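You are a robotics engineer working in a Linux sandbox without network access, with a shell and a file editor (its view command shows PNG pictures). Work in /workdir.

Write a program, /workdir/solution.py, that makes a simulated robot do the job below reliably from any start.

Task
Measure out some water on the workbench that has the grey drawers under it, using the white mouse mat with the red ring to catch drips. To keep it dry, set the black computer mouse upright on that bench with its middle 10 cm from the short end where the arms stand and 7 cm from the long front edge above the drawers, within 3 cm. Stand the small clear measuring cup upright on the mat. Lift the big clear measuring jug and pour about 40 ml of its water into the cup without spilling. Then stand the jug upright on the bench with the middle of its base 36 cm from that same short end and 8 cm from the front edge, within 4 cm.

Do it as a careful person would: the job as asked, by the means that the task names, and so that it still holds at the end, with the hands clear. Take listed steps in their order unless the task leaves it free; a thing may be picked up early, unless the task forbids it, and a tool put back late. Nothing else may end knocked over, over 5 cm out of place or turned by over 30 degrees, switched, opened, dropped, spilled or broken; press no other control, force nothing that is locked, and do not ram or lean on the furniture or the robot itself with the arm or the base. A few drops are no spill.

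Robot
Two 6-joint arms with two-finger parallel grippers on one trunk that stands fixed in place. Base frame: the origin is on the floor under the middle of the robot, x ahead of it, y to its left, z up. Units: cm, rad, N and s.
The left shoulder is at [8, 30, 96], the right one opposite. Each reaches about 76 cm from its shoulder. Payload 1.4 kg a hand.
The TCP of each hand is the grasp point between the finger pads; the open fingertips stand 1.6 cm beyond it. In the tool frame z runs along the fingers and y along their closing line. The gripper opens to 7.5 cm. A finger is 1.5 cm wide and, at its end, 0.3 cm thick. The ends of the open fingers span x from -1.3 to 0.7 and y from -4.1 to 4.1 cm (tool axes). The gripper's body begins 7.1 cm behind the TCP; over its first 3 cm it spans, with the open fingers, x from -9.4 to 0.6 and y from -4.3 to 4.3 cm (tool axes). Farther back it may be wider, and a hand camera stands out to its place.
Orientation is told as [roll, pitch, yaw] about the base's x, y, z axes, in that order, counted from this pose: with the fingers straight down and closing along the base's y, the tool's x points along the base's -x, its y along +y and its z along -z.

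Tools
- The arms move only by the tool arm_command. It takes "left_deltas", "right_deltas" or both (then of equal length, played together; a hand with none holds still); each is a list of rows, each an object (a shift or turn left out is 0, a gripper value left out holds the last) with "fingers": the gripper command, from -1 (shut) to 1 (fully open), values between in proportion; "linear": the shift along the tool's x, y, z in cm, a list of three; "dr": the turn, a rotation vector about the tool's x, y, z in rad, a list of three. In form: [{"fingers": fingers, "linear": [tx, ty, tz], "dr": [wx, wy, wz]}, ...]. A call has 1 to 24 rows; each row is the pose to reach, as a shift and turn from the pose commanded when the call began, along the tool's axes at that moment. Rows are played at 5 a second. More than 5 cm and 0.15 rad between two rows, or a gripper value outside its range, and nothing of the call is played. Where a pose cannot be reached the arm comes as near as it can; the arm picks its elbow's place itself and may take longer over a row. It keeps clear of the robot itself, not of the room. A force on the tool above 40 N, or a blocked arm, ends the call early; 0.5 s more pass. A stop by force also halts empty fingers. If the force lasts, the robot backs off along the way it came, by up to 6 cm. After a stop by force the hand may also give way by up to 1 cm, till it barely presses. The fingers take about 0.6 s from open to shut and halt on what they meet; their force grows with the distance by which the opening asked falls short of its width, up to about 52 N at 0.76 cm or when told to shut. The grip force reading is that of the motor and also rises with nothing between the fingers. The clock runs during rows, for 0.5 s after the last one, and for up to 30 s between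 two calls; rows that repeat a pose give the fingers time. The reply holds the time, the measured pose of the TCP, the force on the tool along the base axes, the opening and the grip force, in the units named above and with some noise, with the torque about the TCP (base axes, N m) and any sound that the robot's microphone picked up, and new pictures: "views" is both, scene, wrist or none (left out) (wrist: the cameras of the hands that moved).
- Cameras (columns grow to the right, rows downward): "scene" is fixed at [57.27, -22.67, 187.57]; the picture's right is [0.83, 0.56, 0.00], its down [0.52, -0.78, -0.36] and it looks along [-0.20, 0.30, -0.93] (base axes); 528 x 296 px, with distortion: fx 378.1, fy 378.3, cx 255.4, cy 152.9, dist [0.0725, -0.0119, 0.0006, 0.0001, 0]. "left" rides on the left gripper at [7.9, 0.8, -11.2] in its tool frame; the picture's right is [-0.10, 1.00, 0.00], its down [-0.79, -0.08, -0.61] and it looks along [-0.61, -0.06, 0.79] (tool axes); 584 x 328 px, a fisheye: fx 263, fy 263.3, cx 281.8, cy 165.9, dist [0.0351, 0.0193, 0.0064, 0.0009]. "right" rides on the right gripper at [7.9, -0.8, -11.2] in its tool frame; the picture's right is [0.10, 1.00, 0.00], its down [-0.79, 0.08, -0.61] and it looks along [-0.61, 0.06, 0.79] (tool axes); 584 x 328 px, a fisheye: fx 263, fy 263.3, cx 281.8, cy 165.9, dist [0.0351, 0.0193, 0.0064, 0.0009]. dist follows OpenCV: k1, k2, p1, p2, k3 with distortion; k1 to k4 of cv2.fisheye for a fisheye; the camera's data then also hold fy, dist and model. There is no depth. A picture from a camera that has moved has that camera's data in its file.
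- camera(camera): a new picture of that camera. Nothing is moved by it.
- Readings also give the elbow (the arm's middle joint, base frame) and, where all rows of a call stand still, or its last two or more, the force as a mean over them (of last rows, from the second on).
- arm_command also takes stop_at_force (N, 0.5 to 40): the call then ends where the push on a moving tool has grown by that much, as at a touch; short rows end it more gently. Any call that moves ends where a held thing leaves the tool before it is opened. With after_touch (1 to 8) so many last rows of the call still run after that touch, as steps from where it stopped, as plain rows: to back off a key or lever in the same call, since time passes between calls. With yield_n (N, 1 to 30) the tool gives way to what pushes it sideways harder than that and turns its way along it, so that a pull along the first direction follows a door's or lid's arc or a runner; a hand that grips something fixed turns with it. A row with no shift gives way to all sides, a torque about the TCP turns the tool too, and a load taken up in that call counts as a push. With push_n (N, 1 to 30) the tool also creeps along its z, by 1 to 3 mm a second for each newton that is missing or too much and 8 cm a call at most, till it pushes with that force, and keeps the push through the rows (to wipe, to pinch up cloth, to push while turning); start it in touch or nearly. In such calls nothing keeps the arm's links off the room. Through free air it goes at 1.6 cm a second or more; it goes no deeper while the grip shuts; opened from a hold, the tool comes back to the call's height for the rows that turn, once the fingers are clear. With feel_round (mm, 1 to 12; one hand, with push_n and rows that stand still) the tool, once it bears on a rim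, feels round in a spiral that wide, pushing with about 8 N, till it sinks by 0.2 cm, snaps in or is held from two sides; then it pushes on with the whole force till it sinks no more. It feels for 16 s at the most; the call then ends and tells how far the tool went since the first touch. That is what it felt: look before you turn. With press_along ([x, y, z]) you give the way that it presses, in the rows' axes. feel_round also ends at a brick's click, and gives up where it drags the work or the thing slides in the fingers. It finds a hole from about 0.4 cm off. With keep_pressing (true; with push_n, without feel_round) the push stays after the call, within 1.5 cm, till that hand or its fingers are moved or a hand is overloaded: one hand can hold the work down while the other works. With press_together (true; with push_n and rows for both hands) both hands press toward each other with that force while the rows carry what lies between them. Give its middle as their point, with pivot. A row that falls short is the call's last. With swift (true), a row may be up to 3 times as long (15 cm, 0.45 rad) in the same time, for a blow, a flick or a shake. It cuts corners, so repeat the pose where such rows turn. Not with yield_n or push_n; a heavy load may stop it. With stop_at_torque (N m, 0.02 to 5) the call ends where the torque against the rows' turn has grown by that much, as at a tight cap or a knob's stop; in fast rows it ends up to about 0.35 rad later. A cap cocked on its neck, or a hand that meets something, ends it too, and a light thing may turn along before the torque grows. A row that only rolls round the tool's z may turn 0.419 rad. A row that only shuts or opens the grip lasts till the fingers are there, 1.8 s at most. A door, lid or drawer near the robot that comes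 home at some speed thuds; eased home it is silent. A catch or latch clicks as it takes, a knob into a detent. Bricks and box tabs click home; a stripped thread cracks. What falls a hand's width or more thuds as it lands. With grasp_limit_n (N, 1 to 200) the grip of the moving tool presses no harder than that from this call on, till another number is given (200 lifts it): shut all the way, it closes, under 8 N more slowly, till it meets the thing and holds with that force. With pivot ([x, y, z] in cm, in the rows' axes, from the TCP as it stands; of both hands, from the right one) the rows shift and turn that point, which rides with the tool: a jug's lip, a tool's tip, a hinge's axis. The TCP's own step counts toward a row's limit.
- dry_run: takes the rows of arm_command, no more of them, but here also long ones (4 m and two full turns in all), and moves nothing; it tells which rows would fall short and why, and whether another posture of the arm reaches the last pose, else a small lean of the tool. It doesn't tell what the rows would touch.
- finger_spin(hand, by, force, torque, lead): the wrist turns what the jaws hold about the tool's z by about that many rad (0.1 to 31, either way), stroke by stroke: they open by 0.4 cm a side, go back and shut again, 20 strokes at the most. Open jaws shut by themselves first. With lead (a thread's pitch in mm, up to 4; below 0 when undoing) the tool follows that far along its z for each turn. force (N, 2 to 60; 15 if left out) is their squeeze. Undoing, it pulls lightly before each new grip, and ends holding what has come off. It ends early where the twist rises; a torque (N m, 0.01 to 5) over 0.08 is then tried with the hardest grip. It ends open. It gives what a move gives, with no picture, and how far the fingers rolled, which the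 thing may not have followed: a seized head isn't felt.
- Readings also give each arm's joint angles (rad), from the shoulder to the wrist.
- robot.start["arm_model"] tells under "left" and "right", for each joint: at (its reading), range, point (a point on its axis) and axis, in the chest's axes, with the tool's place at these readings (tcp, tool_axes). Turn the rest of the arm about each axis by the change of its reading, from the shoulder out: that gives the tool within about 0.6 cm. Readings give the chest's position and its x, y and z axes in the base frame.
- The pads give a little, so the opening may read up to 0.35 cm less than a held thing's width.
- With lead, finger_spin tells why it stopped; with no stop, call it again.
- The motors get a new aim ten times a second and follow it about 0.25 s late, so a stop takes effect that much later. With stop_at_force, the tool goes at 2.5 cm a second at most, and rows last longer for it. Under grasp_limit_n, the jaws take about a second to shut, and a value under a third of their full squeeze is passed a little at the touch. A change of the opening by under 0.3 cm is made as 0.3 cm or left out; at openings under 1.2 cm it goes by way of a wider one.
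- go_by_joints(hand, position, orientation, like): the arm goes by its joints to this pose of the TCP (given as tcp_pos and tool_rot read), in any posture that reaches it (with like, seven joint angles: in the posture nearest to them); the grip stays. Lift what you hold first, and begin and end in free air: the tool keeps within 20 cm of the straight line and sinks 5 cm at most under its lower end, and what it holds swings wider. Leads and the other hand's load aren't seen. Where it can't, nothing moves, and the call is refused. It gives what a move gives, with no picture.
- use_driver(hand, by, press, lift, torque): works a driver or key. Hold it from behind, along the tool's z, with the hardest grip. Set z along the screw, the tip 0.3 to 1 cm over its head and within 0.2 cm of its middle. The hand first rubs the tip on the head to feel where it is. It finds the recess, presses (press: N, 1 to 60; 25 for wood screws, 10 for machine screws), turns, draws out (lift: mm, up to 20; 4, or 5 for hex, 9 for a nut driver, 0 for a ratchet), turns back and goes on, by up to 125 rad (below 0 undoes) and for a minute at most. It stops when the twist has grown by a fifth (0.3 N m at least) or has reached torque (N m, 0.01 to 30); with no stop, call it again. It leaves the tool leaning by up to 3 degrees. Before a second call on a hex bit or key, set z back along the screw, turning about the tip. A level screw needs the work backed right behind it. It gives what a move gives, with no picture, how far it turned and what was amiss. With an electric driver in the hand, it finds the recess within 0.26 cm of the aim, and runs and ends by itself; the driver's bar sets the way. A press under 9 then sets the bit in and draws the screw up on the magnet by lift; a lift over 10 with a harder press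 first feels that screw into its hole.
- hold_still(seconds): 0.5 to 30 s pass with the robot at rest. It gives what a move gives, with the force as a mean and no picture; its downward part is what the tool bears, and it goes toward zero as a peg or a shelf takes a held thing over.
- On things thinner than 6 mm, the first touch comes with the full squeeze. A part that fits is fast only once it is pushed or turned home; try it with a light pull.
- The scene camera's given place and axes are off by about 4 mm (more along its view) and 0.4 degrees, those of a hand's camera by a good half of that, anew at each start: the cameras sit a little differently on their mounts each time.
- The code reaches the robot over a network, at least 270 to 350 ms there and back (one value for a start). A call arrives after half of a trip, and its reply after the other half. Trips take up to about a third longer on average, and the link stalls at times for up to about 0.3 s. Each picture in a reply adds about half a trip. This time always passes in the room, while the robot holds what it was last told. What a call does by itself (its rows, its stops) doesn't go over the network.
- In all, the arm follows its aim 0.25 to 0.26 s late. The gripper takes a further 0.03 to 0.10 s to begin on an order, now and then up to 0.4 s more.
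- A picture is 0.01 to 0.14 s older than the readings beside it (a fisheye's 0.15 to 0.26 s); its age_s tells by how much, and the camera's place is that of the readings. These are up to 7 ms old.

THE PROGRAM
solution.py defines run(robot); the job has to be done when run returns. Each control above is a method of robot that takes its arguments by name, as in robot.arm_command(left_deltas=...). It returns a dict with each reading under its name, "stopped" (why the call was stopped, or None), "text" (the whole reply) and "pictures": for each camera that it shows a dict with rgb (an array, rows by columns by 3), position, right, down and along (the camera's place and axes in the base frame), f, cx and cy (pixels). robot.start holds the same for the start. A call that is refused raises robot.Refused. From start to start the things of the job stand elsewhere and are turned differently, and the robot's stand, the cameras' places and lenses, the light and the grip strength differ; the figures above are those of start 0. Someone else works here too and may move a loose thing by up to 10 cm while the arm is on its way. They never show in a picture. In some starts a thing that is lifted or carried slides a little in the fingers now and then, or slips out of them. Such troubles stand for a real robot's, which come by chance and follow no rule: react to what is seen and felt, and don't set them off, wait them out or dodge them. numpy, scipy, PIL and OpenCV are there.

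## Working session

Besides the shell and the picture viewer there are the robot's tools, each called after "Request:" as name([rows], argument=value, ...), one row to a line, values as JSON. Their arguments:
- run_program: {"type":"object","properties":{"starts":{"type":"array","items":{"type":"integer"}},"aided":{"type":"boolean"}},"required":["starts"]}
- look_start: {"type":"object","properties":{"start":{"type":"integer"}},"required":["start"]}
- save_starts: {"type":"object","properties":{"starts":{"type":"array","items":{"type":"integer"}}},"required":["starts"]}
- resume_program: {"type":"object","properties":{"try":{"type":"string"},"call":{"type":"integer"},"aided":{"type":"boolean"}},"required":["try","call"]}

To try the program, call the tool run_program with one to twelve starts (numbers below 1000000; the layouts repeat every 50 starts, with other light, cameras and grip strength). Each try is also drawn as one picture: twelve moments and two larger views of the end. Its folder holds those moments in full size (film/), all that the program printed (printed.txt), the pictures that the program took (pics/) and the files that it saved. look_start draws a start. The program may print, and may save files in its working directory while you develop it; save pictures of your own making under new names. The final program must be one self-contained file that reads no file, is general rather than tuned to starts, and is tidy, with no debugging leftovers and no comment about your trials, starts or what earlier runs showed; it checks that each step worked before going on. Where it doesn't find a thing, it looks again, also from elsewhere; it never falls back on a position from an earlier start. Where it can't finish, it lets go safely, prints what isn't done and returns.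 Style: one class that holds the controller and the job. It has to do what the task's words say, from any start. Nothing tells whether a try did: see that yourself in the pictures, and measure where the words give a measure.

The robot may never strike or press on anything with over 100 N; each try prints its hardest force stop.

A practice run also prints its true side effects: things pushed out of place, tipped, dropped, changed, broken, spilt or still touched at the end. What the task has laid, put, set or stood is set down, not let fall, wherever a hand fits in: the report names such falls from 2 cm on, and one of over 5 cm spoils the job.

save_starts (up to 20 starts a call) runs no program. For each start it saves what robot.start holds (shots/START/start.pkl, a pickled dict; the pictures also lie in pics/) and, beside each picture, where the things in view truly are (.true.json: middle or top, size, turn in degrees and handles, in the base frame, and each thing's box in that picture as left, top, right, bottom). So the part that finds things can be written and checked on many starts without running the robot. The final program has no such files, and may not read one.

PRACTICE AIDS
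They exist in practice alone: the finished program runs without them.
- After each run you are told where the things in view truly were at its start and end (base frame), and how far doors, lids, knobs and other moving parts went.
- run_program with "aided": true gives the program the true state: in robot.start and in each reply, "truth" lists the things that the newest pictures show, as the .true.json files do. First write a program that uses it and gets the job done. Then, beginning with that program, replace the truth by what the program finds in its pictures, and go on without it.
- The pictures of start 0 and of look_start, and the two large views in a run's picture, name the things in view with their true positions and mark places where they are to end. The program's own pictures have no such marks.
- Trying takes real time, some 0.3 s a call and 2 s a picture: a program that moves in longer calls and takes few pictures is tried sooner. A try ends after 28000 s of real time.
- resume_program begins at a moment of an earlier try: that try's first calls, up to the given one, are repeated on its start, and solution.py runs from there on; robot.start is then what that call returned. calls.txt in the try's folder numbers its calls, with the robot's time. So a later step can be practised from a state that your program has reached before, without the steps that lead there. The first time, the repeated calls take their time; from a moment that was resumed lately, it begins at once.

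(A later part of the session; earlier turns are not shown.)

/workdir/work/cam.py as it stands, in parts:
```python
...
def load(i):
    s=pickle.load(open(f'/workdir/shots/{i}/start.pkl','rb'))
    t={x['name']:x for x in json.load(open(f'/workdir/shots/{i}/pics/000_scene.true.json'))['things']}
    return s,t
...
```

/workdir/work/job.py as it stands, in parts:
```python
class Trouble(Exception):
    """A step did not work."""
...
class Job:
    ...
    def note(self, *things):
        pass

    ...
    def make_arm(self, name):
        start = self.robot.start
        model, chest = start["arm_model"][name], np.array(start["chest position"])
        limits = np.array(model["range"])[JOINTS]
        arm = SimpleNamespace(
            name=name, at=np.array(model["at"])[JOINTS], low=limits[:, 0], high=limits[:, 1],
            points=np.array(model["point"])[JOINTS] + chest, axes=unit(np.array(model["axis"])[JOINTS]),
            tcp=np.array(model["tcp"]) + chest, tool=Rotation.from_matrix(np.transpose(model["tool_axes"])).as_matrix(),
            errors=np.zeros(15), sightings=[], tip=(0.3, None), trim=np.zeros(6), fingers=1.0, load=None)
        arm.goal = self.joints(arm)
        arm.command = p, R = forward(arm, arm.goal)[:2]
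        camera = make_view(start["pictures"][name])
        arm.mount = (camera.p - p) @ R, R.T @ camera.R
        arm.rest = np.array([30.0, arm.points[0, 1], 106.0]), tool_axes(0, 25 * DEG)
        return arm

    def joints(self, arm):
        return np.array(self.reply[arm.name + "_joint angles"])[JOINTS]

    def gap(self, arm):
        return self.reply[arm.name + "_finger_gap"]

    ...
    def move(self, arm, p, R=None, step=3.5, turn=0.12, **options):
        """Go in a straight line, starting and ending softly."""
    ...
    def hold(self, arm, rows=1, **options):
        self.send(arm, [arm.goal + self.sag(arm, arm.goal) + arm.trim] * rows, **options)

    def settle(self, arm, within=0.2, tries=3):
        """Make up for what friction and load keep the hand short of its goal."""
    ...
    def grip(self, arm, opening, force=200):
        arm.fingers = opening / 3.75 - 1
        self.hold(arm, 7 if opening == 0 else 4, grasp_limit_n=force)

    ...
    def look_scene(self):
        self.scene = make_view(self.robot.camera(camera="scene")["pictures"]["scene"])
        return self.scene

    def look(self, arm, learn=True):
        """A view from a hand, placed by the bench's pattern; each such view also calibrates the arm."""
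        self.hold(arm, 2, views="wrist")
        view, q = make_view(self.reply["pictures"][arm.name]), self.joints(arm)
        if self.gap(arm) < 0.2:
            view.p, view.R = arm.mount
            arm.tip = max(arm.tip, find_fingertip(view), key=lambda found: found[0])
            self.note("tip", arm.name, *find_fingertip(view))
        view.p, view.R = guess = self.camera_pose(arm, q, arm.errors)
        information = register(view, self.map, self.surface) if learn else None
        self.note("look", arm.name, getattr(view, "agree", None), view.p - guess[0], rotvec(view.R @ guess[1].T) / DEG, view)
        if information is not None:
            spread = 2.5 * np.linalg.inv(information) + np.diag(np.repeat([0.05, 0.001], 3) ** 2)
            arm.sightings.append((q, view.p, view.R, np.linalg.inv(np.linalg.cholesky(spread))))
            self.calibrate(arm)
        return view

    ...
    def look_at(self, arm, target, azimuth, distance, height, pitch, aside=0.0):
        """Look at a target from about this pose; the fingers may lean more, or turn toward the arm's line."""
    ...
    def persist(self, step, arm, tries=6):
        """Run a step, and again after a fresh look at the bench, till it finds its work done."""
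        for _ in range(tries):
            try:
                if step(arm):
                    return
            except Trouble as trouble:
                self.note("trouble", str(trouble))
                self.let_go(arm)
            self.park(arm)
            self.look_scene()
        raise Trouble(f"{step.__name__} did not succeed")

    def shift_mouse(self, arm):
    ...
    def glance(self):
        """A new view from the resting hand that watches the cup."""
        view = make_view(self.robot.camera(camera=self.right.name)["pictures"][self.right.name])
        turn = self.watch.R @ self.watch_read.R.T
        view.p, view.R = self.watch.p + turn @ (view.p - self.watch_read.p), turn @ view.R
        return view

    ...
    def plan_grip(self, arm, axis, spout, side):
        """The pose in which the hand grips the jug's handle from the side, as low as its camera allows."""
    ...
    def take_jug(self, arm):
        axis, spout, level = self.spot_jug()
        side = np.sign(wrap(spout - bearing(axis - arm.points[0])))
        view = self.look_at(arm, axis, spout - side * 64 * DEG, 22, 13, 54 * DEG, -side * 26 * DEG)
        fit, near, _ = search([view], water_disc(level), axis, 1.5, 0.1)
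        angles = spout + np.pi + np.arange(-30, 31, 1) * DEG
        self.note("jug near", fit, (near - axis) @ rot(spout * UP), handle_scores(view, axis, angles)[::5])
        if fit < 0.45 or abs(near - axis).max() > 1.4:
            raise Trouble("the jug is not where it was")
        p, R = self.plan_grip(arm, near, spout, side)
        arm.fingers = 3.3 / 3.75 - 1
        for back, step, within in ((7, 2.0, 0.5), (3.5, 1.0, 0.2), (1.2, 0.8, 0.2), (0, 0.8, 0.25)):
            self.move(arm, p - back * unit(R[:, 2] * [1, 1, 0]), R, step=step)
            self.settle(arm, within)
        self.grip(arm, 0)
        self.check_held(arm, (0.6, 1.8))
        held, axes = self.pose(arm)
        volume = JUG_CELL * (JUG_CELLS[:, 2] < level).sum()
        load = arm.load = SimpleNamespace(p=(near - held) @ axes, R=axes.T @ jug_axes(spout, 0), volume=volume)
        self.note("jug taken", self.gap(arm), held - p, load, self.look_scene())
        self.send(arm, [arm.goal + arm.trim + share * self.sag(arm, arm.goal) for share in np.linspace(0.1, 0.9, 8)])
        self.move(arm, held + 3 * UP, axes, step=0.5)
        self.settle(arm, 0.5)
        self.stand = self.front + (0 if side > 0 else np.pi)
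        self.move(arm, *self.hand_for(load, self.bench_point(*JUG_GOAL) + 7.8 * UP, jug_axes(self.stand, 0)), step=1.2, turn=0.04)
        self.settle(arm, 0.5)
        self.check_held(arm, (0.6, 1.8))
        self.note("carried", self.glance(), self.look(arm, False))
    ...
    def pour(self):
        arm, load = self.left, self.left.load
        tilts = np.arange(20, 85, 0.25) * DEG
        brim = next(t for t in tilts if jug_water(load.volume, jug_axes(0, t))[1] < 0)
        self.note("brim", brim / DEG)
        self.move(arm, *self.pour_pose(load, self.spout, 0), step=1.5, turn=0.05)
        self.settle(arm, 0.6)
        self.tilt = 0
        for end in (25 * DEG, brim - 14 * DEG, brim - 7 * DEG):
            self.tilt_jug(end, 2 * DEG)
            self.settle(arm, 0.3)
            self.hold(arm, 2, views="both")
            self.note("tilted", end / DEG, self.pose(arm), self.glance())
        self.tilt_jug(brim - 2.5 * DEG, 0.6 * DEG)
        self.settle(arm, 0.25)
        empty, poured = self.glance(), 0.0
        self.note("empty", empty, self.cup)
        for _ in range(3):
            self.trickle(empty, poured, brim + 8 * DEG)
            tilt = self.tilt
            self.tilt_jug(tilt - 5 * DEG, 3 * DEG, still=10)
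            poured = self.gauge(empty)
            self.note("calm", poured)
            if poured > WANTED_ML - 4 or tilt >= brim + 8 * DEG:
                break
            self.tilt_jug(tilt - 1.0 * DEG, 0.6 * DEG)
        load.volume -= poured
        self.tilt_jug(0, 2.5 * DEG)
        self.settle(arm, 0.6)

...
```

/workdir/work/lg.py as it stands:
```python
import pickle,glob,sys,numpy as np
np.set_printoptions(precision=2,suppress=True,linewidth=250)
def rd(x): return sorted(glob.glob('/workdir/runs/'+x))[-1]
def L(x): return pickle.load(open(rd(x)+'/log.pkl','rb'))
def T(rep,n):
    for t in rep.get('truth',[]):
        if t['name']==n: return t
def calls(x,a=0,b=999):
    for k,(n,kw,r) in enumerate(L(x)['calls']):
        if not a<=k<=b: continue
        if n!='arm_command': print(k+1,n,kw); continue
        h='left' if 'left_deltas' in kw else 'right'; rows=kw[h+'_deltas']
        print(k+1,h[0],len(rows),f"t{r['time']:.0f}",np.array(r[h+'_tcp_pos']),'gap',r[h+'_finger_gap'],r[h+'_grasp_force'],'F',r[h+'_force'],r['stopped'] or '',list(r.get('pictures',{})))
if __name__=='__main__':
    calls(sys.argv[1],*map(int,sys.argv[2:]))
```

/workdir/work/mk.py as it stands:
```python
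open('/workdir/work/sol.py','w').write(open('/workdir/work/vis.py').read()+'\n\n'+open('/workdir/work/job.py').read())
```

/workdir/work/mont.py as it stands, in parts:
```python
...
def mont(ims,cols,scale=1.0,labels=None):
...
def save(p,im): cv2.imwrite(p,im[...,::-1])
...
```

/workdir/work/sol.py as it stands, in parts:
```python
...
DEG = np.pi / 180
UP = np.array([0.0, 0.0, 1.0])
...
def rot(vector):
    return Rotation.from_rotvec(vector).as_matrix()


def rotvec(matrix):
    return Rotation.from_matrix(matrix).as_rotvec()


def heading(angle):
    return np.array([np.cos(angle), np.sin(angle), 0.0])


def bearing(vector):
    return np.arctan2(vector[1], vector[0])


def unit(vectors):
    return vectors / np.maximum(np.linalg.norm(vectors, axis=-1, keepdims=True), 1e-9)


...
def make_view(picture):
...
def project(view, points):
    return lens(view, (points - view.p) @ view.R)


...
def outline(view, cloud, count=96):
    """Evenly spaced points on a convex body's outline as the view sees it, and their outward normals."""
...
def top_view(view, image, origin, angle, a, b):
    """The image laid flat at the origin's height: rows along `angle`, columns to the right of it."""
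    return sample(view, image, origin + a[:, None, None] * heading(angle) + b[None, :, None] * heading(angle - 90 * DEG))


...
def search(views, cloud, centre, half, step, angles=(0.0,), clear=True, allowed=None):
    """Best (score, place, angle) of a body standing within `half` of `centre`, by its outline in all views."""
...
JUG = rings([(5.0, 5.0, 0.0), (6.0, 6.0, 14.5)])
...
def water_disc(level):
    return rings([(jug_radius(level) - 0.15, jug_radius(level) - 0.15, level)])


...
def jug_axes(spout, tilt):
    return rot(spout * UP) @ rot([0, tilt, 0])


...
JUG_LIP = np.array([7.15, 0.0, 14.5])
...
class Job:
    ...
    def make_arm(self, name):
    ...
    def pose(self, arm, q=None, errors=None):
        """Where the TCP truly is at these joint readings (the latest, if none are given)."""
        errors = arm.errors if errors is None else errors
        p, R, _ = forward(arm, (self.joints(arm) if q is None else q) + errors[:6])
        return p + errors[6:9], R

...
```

View /workdir/work/a.png

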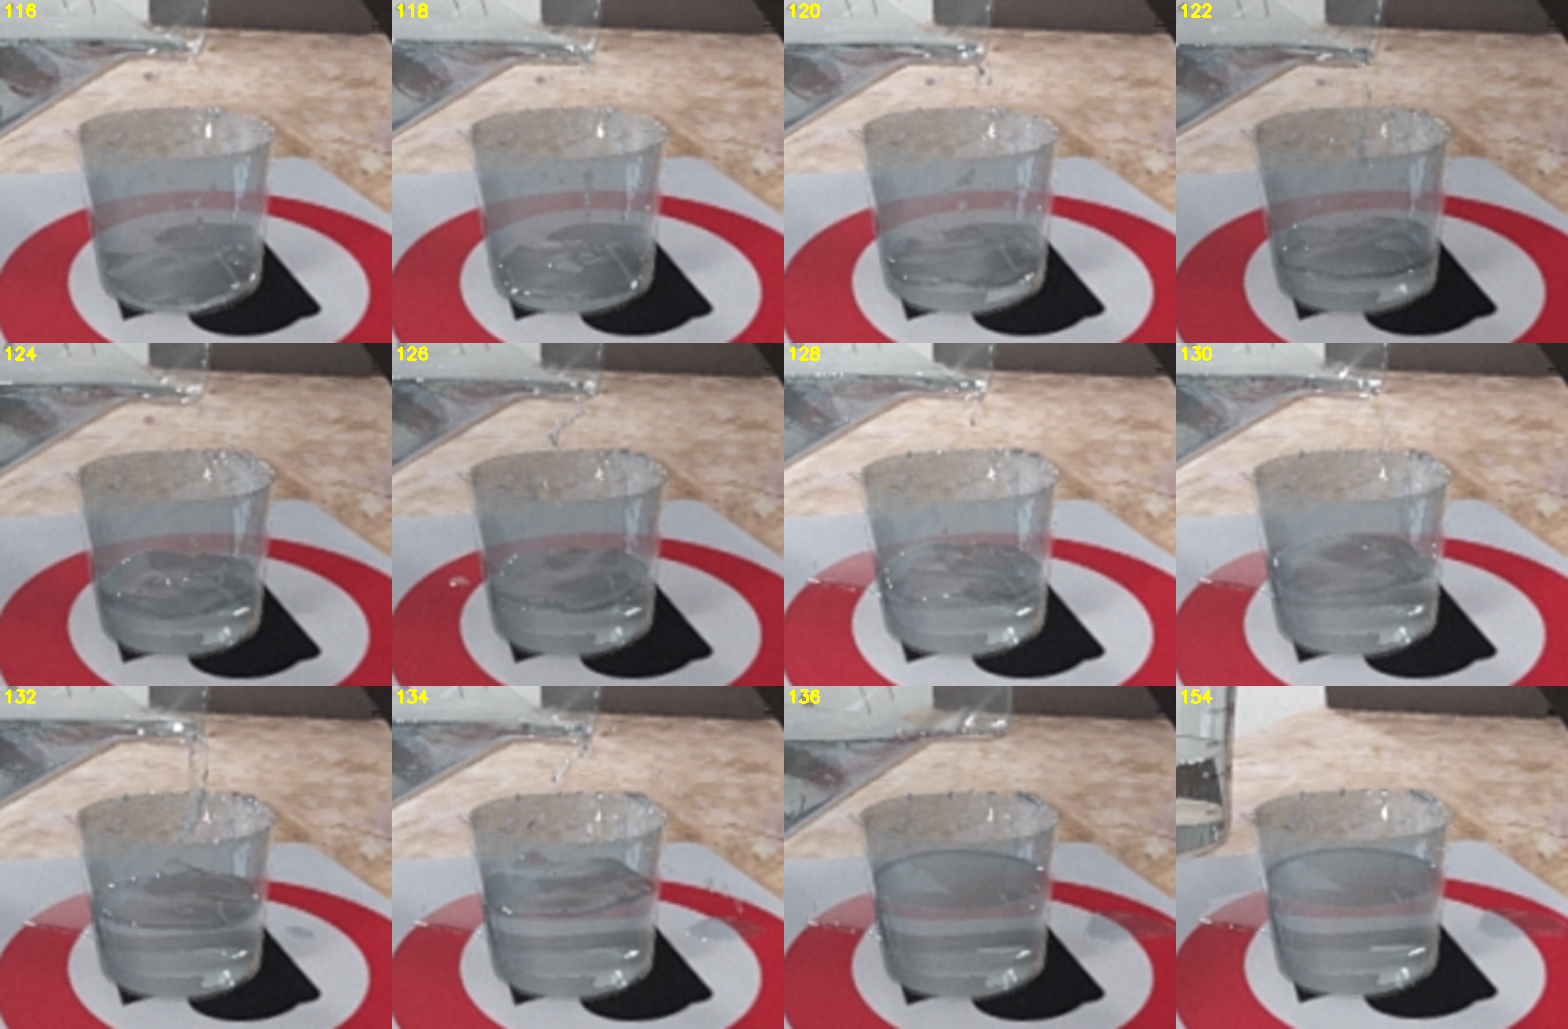

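```bash
cd /workdir/work; cat > t1.py <<'E'
import sys
from lg import *; from mont import *; import sol
from sol import *
ims=[];lab=[]
for run in ('017_start12','017_start5'):
    g=L(run)
    k=[k+1 for k,(n,kw,r) in enumerate(g['calls']) if len(r.get('pictures',{}))>1][-1]
    P=g['calls'][k-1][2]['pictures']
    ims.append(P['left']['rgb'][::-1,::-1]); lab.append(k)
    v=make_view(P['scene']); u=project(v,np.array([50,6,98.])).astype(int)
    ims.append(cv2.resize(v.rgb[u[1]-55:u[1]+54,u[0]-97:u[0]+97],(584,328),interpolation=cv2.INTER_CUBIC)); lab.append(k)
    ims.append(g['calls'][k][2]['pictures']['right']['rgb'][::-1,::-1]); lab.append(k+1)
save('a.png',mont(ims,3,0.95,lab))
E
python t1.py
```

```text
(no output)
```

View /workdir/work/a.png

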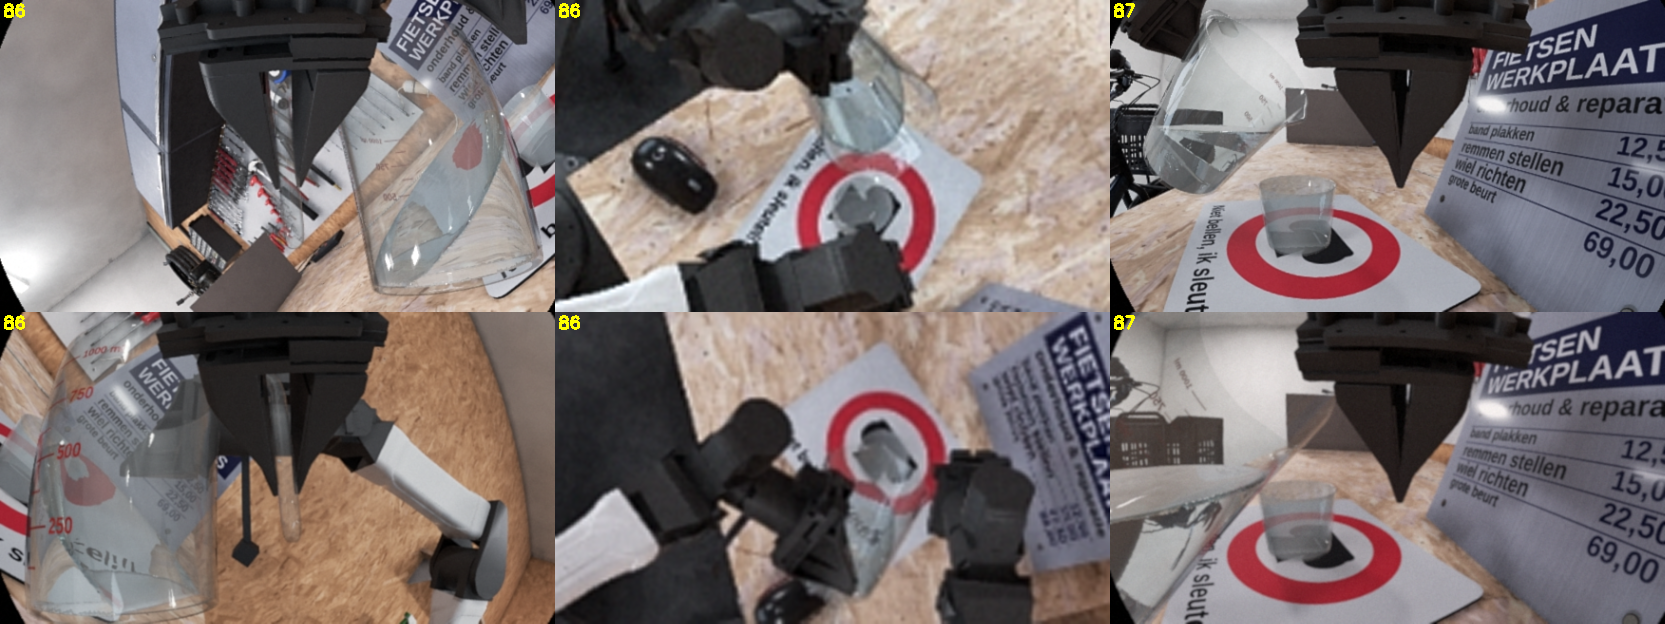

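```bash
cd /workdir/work; cat > pud.py <<'E'
import sys
from lg import *; from mont import *; import sol
from sol import *
def full(v):
    v=SimpleNamespace(**vars(v)); v.log=np.log(v.rgb.astype(np.float32)+12); return v
def liperr(g):
    """true lip rel. to true cup at last pouring gauge, in (along, left, up over mat)"""
    gs=[n for n in g['notes'] if n[1]=='gauge']
    out=[]
    for n in gs[-4:-1]:
        r=g['calls'][n[0]-1][2]; t=T(r,'measuring jug'); c=T(r,'measuring cup')
        if not t or not c: continue
        sp=t['yaw']*DEG+np.pi; R=jug_axes(sp,t['tilt']*DEG)
        lip=np.array(t['centre'])+R@(JUG_LIP-[-1.5,0,7.25])
        out.append((lip-np.array(c['centre'])+[0,0,2.5])@rot(sp*UP))
    return np.mean(out,0) if out else None
def pud(run):
    g=L(run); w=[n for n in g['notes'] if n[1]=='watch'][-1]; a=[n for n in g['notes'] if n[1]=='after' and hasattr(n[2],'rgb')][0]
    cup=w[3]; v0=full(w[-1]); v1=full(a[2])
    sp=[n for n in g['notes'] if n[1]=='spout']
    A,B=np.arange(13,-7,-0.07),np.arange(-11,11,0.07); az=bearing(cup-v0.p)
    t0,t1=(np.nan_to_num(top_view(v,cv2.GaussianBlur(v.log,(0,0),0.7),cup,az,A,B)).astype(np.float32) for v in(v0,v1))
    W=np.eye(2,3,dtype=np.float32)
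    try: _,W=cv2.findTransformECC(t0[...,1],t1[...,1],W,cv2.MOTION_AFFINE)
    except Exception: pass
    t1=cv2.warpAffine(t1,W,t1.shape[1::-1],flags=cv2.INTER_LINEAR+cv2.WARP_INVERSE_MAP)
    d=t1-t0; d-=np.median(d,(0,1))
    gs=[n for n in g['notes'] if n[1]=='gauge']
    print(run,'lip',liperr(g),'calm',[round(float(n[2]),1) for n in g['notes'] if n[1]=='calm'],'spout',sp[-1][2] if sp else None)
    return np.clip(128+350*d,0,255).astype(np.uint8)
if __name__=='__main__':
    ims=[pud(r) for r in sys.argv[1:]]
    save('a.png',mont(ims,min(5,len(ims)),0.9,sys.argv[1:]))
E
python pud.py 014_start12 014_start22 014_start3 014_start5 017_start5 017_start12
```

```text
014_start12 lip [ 0.65 -1.22  7.09] calm [43.6] spout None
014_start22 lip [ 0.59 -1.54  7.69] calm [41.0] spout None
014_start3 lip [ 0.35 -0.78  7.46] calm [41.9] spout None
014_start5 lip [0.86 1.12 6.97] calm [40.1] spout None
017_start5 lip [0.53 0.99 7.2 ] calm [41.9] spout 9.749999999999998
017_start12 lip [-0.21  1.53  7.07] calm [42.7] spout -70.0
```

View /workdir/work/a.png

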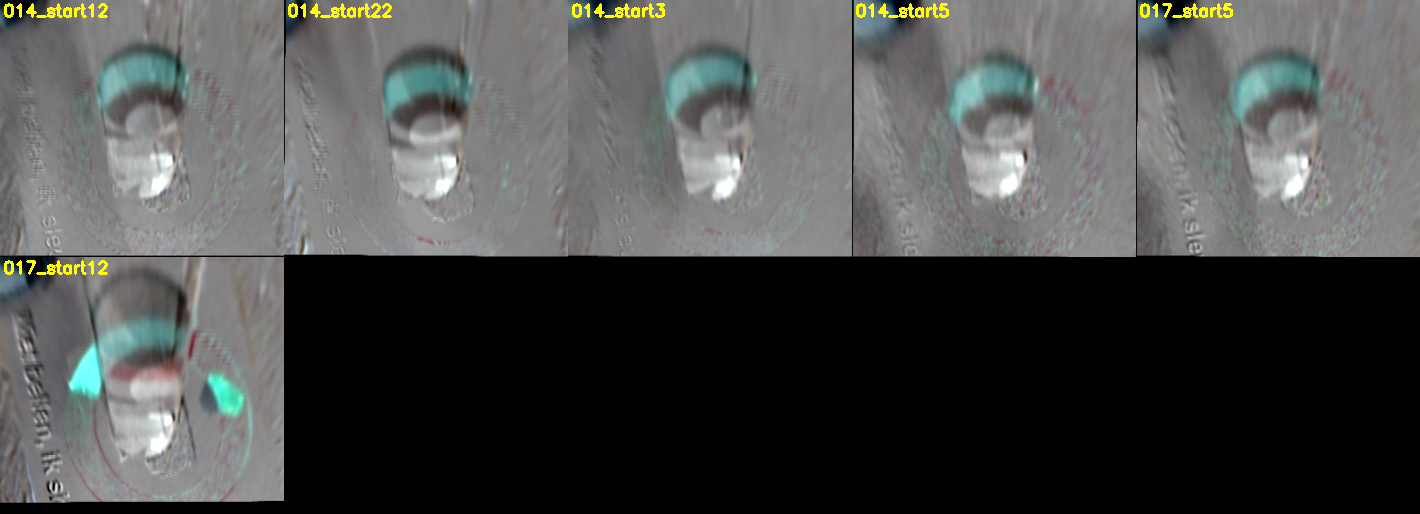

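```bash
cd /workdir/work; cat > lp.py <<'E'
import sys
from lg import *; from mont import *; import sol
from sol import *
from pud import full
def cases(run):
    g=L(run); N=g['notes']
    kt=[n for n in N if n[1]=='jug taken'][-1]; k0=kt[0]; load=kt[4]
    w=[n for n in N if n[1]=='watch'][-1]; cup=w[3]; r0=full(w[-1])
    s0=[make_view(r['pictures']['scene']) for n,kw,r in g['calls'][w[0]:k0] if n=='camera' and 'scene' in r['pictures']][0]
    j=Job.__new__(Job); j.robot=SimpleNamespace(start=g['start']); j.reply=g['start']; arm=j.make_arm('left')
    for n in N:
        if n[1]=='errors' and n[2]=='left' and n[0]<=k0: arm.errors=n[3]
    for n in N:
        if n[1]=='tilted':
            r=g['calls'][n[0]-2][2]; j.reply=r; p,R=j.pose(arm); Rj=R@load.R; foot=p+R@load.p
            t=T(r,'measuring jug'); c=T(g['calls'][n[0]-1][2],'measuring cup')
            sp=t['yaw']*DEG+np.pi; Rt=jug_axes(sp,t['tilt']*DEG); off=np.array(c['centre'])-cup-[0,0,2.5]
            ft=np.array(t['centre'])-off+Rt@[1.5,0,-7.25]
            yield SimpleNamespace(run=run,tilt=n[2],s0=s0,s1=make_view(r['pictures']['scene']),r0=r0,r1=full(n[-1]),foot=foot,R=Rj,ft=ft,Rt=Rt,cup=cup,sp=sp,vol=load.volume,tcp=p,axes=R)
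RUNS='014_start12 014_start22 014_start3 014_start5 017_start5 017_start12'.split()
if __name__=='__main__':
    ims=[];lab=[]
    for run in ('014_start22','017_start5','017_start12'):
        c=list(cases(run))[-1]
        for a,b in((c.r0,c.r1),(c.s0,c.s1)):
            d=cv2.GaussianBlur(b.log-a.log,(0,0),0.6); d-=np.median(d,(0,1)); im=np.clip(128+300*d,0,255).astype(np.uint8)
            u=project(b,outline(b,JUG@c.Rt.T+c.ft,48)[0]); l=project(b,c.ft+c.Rt@JUG_LIP)
            if a is c.s0:
                o=project(b,c.ft+c.Rt@[0,0,10]).astype(int)-[50,42]; im=cv2.resize(im[o[1]:o[1]+84,o[0]:o[0]+100],None,fx=5,fy=5,interpolation=cv2.INTER_CUBIC); f=lambda u:(u-o+0.5)*5
            else:
                im=cv2.resize(im[::-1,::-1][10:280,:321],(500,420),interpolation=cv2.INTER_CUBIC); f=lambda u:([583,327]-u-[0,10]+0.5)*420/270
            for x in f(u): cv2.circle(im,tuple(x.astype(int)),1,(255,255,0),-1)
            cv2.circle(im,tuple(f(l).astype(int)),3,(255,0,0),1)
            ims.append(im);lab.append(run)
    save('a.png',mont(ims[::2]+ims[1::2],3,1,lab[::2]*2))
E
python lp.py
```

```text
(no output)
```

View /workdir/work/a.png

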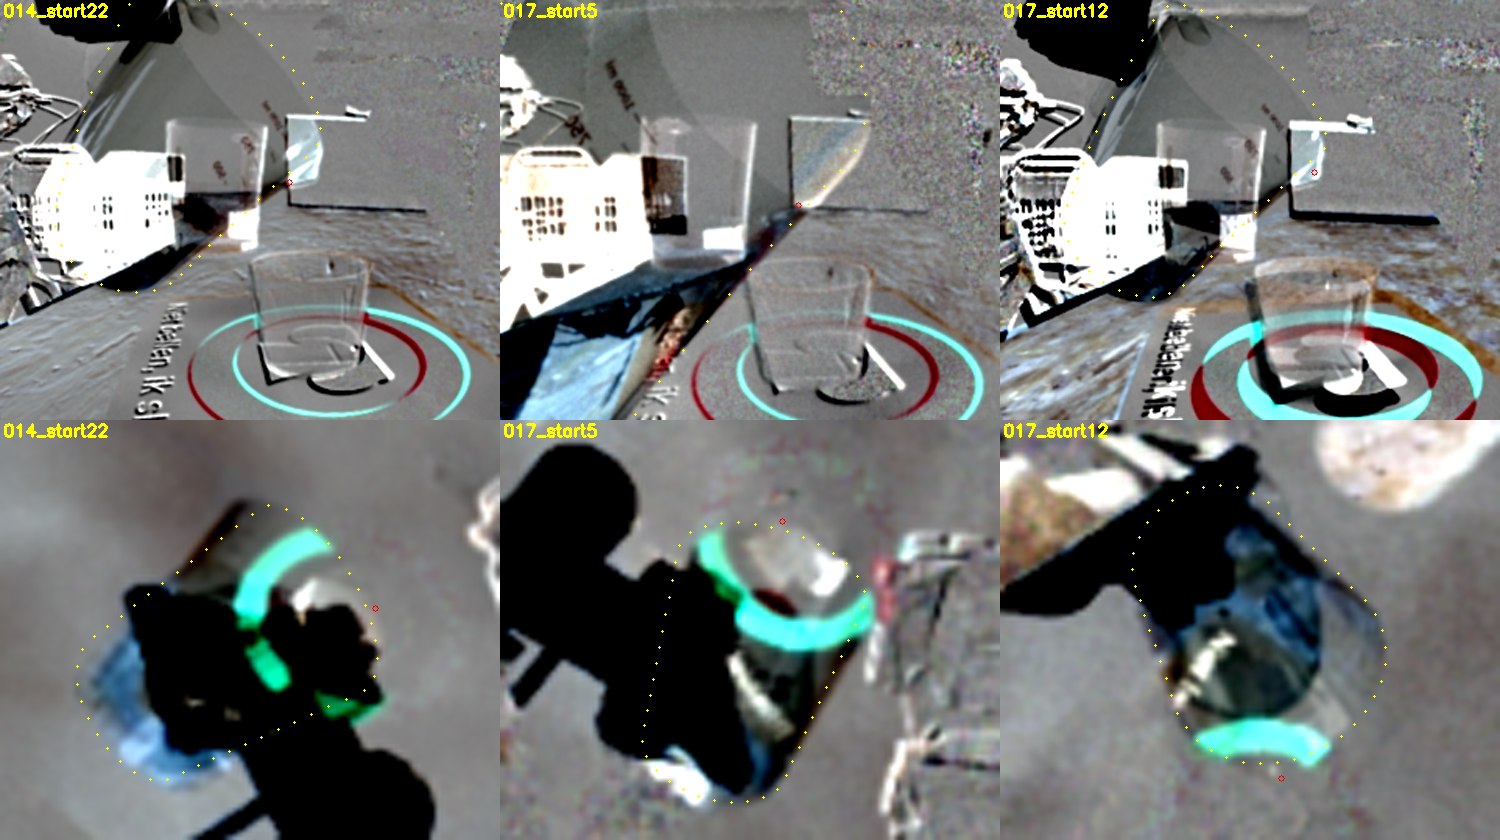

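```bash
cd /workdir/work; cat > t1.py <<'E'
from lp import *
for run in RUNS:
    g=L(run); N=g['notes']
    kt=[n for n in N if n[1]=='jug taken'][-1]; v=kt[-1]; v=make_view([r['pictures']['scene'] for n,kw,r in g['calls'][:kt[0]] if n=='camera' and 'scene' in r['pictures']][-1])
    jn=[n for n in N if n[1]=='jug' and n[0]<kt[0]][-1]; axis,level=jn[3],jn[4]
    f,near,_=search([v],water_disc(level),axis,1.5,0.1)
    other=[search([v],water_disc(level),axis+5*heading(a),1.5,0.1)[0] for a in np.arange(0,6.28,1)]
    print(run,'%.2f'%f,near-axis,np.array(other))
    w=[n for n in N if n[1]=='watch'][-1]
    for n in N:
        if n[1] in('carried','tilted','empty'):
            v=[x for x in n[2:] if hasattr(x,'rgb')][0]; v=make_view(dict(rgb=v.rgb,position=v.p,right=v.R[:,0],down=v.R[:,1],along=v.R[:,2],f=v.f[0],fy=v.f[1],cx=v.c[0],cy=v.c[1],dist=v.k,model='fisheye'))
            if n[1]!='tilted':
                f,c,_=search([v],CUP,w[3],1.5,0.05); print('   ',n[1],'%.2f'%f,c-w[3],v.p-w[-1].p,rotvec(v.R@w[-1].R.T)/DEG)
E
python t1.py
```

```text
014_start12 0.45 [-0.2  0.2  0. ] [0.1  0.13 0.1  0.06 0.1  0.12 0.13]
    carried 0.74 [-0.05  0.1   0.  ] [-0.08 -0.08  0.07] [ 0.09 -0.07  0.03]
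    empty 0.78 [0.25 0.4  0.  ] [-0.08 -0.09  0.15] [ 0.18 -0.19  0.03]
014_start22 0.80 [-0.2  0.1  0. ] [0.23 0.12 0.33 0.25 0.12 0.09 0.22]
    carried 0.77 [0.05 0.25 0.  ] [-0.06 -0.12  0.09] [ 0.06 -0.17 -0.02]
    empty 0.74 [0.  0.2 0. ] [-0.06 -0.13  0.13] [ 0.08 -0.24  0.01]
014_start3 0.83 [-0.1  0.1  0. ] [0.23 0.15 0.3  0.21 0.07 0.09 0.23]
    carried 0.68 [-0.05 -0.05  0.  ] [-0.04 -0.06  0.05] [ 0.04 -0.1  -0.02]
    empty 0.71 [ 0.   -0.05  0.  ] [-0.05 -0.08  0.1 ] [ 0.07 -0.19 -0.01]
014_start5 0.70 [ 0.  -0.2  0. ] [0.19 0.12 0.12 0.03 0.13 0.15 0.14]
    carried 0.79 [-0.1  0.1  0. ] [-0.07 -0.08  0.08] [ 0.08 -0.12  0.05]
    empty 0.61 [-0.15  0.05  0.  ] [-0.07 -0.11  0.12] [ 0.07 -0.21  0.01]
017_start5 0.58 [-0.1 -0.2  0. ] [0.2  0.14 0.06 0.07 0.16 0.17 0.14]
    carried 0.79 [-0.1   0.05  0.  ] [-0.05 -0.14  0.04] [ 0.05 -0.05 -0.04]
    empty 0.66 [-0.1   0.05  0.  ] [-0.05 -0.16  0.08] [ 0.08 -0.12 -0.03]
017_start12 0.49 [0.1 0.2 0. ] [0.13 0.18 0.1  0.04 0.07 0.14 0.16]
    carried 0.50 [-1.1 -1.4  0. ] [0.18 0.01 0.09] [ 0.13 -0.22  0.01]
    empty 0.58 [-1.1 -1.4  0. ] [0.23 0.02 0.08] [ 0.12 -0.21  0.04]
```

```bash
cd /workdir/work; cat > t1.py <<'E'
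from lp import *
for run in ('017_start12','017_start5'):
    g=L(run); N=g['notes']; w=[n for n in N if n[1]=='watch'][-1]
    for k in list(range(w[0]-4,w[0]+4))+[73,74]:
        n,kw,r=g['calls'][k]
        if 'right_joint angles' in r: print(k+1,n,r['time'],np.array(r['right_joint angles'])[JOINTS]/DEG,r['right_finger_gap'],{c:p.get('age_s') for c,p in r.get('pictures',{}).items()})
        else: print(k+1,n,r.keys())
    for n in N:
        if n[1]=='look' and n[2]=='right': print(n[0],n[3:6])
E
python t1.py
```

```text
46 arm_command 85.7 [33.8  42.8  46.58 56.09 94.02  0.52] 7.5 {}
47 arm_command 87.4 [33.69 48.59 18.11 78.61 94.02  0.52] 7.5 {}
48 arm_command 89.5 [25.21 29.79 70.3  36.33 91.67 -1.72] 0.0 {}
49 arm_command 90.8 [25.21 30.71 70.42 37.13 91.67 -1.72] 0.0 {'right': 0.235}
50 camera dict_keys(['stopped', 'text', 'taken', 'truth', 'pictures'])
51 arm_command 94.4 [25.21 30.71 70.3  37.13 91.67 -1.72] 0.0 {}
52 arm_command 95.7 [25.21 30.71 70.3  37.13 91.67 -1.72] 0.0 {'left': 0.242}
53 arm_command 98.3 [25.21 30.71 70.19 37.13 91.67 -1.72] 0.0 {}
74 arm_command 138.7 [25.1  31.   69.67 37.18 91.62 -1.78] 0.0 {'left': 0.248}
75 arm_command 144.8 [25.1  31.   69.67 37.18 91.62 -1.78] 0.0 {}
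29 (109, array([-0.95,  0.33, -0.46]), array([ 4.25, -2.5 ,  1.17]))
31 (113, array([-0.05, -0.02, -0.17]), array([ 0.2 , -0.22, -0.03]))
33 (168, array([ 0.03, -0.17,  0.09]), array([-0.05,  0.15,  0.06]))
49 (173, array([-0.26, -0.14, -0.57]), array([-0.34,  0.58,  0.18]))
48 arm_command 86.3 [32.09 38.39 53.11 52.31 86.97 -2.69] 7.46 {}
49 arm_command 88.0 [32.03 39.82 32.89 70.07 86.97 -2.81] 7.46 {}
50 arm_command 89.6 [23.38 30.31 71.22 36.38 84.91 -4.3 ] 0.0 {}
51 arm_command 90.9 [23.38 30.31 71.22 36.38 85.03 -4.3 ] 0.0 {'right': 0.185}
52 camera dict_keys(['stopped', 'text', 'taken', 'truth', 'pictures'])
53 arm_command 94.5 [23.38 30.19 71.22 36.38 85.03 -4.3 ] 0.0 {}
54 arm_command 95.8 [23.32 30.19 71.22 36.38 85.03 -4.3 ] 0.0 {'left': 0.231}
55 arm_command 98.3 [23.32 30.19 71.22 36.38 85.03 -4.3 ] 0.0 {}
74 arm_command 135.6 [23.2  30.02 71.39 36.38 84.91 -4.3 ] 0.0 {}
75 camera dict_keys(['stopped', 'text', 'taken', 'truth', 'pictures'])
29 (100, array([-0.08,  1.85,  0.07]), array([-0.93, -2.39, -2.27]))
31 (105, array([-0.1 ,  0.23,  0.02]), array([-0.03, -0.03,  0.14]))
33 (122, array([-0.02,  0.03,  0.06]), array([-0.24, -0.15, -0.12]))
51 (149, array([-0.11,  0.17, -0.12]), array([-0.09,  0.23,  0.3 ]))
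```

```bash
cd /workdir/work; python - <<'E'
s=open('job.py').read()
s=s.replace('''        self.hold(arm, 2, views="wrist")
        view, q = make_view(self.reply["pictures"][arm.name]), self.joints(arm)
''','''        for _ in range(4):
            before = self.joints(arm)
            self.hold(arm, 2, views="wrist")
            view, q = make_view(self.reply["pictures"][arm.name]), self.joints(arm)
            if abs(q - before).max() < 0.2 * DEG:
                break
''')
a=s.index('        view = self.look_at(arm, axis, spout - side * 64')
b=s.index('        self.grip(arm, 0)\n')
s=s[:a]+'''        p, R = self.plan_grip(arm, axis, spout, side)
        arm.fingers = 3.3 / 3.75 - 1
        for back, step, within in ((7, 2.0, 0.5), (3.5, 1.0, 0.2), (1.2, 0.8, 0.2), (0, 0.8, 0.25)):
            self.move(arm, p - back * unit(R[:, 2] * [1, 1, 0]), R, step=step)
            self.settle(arm, within)
            fit, near, _ = search([self.look_scene()], water_disc(level), axis, 2, 0.1)
            self.note("jug near", fit, near - axis)
            if fit < 0.3 or np.linalg.norm(near - axis) > 0.8:
                raise Trouble("the jug is not where it was")
'''+s[b:]
s=s.replace("p=(near - held) @ axes","p=(axis - held) @ axes")
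s=s.replace('''        self.note("jug taken", self.gap(arm), held - p, load, self.look_scene())''','''        self.note("jug taken", self.gap(arm), held - p, load, self.look_scene(), self.look(arm, False))''')
s=s.replace('''        self.look_scene()
        self.persist(self.take_jug, self.left)''','''        self.look_scene()
        self.note("bare", self.glance())
        self.persist(self.take_jug, self.left)''')
s=s.replace('''        self.note("empty", empty, self.cup)''','''        self.note("empty", empty, self.cup, self.look_scene())''')
s=s.replace("tip=(0.3, None)","tip=(0.27, None)")
open('job.py','w').write(s)
E
python mk.py
```

```text
(no output)
```

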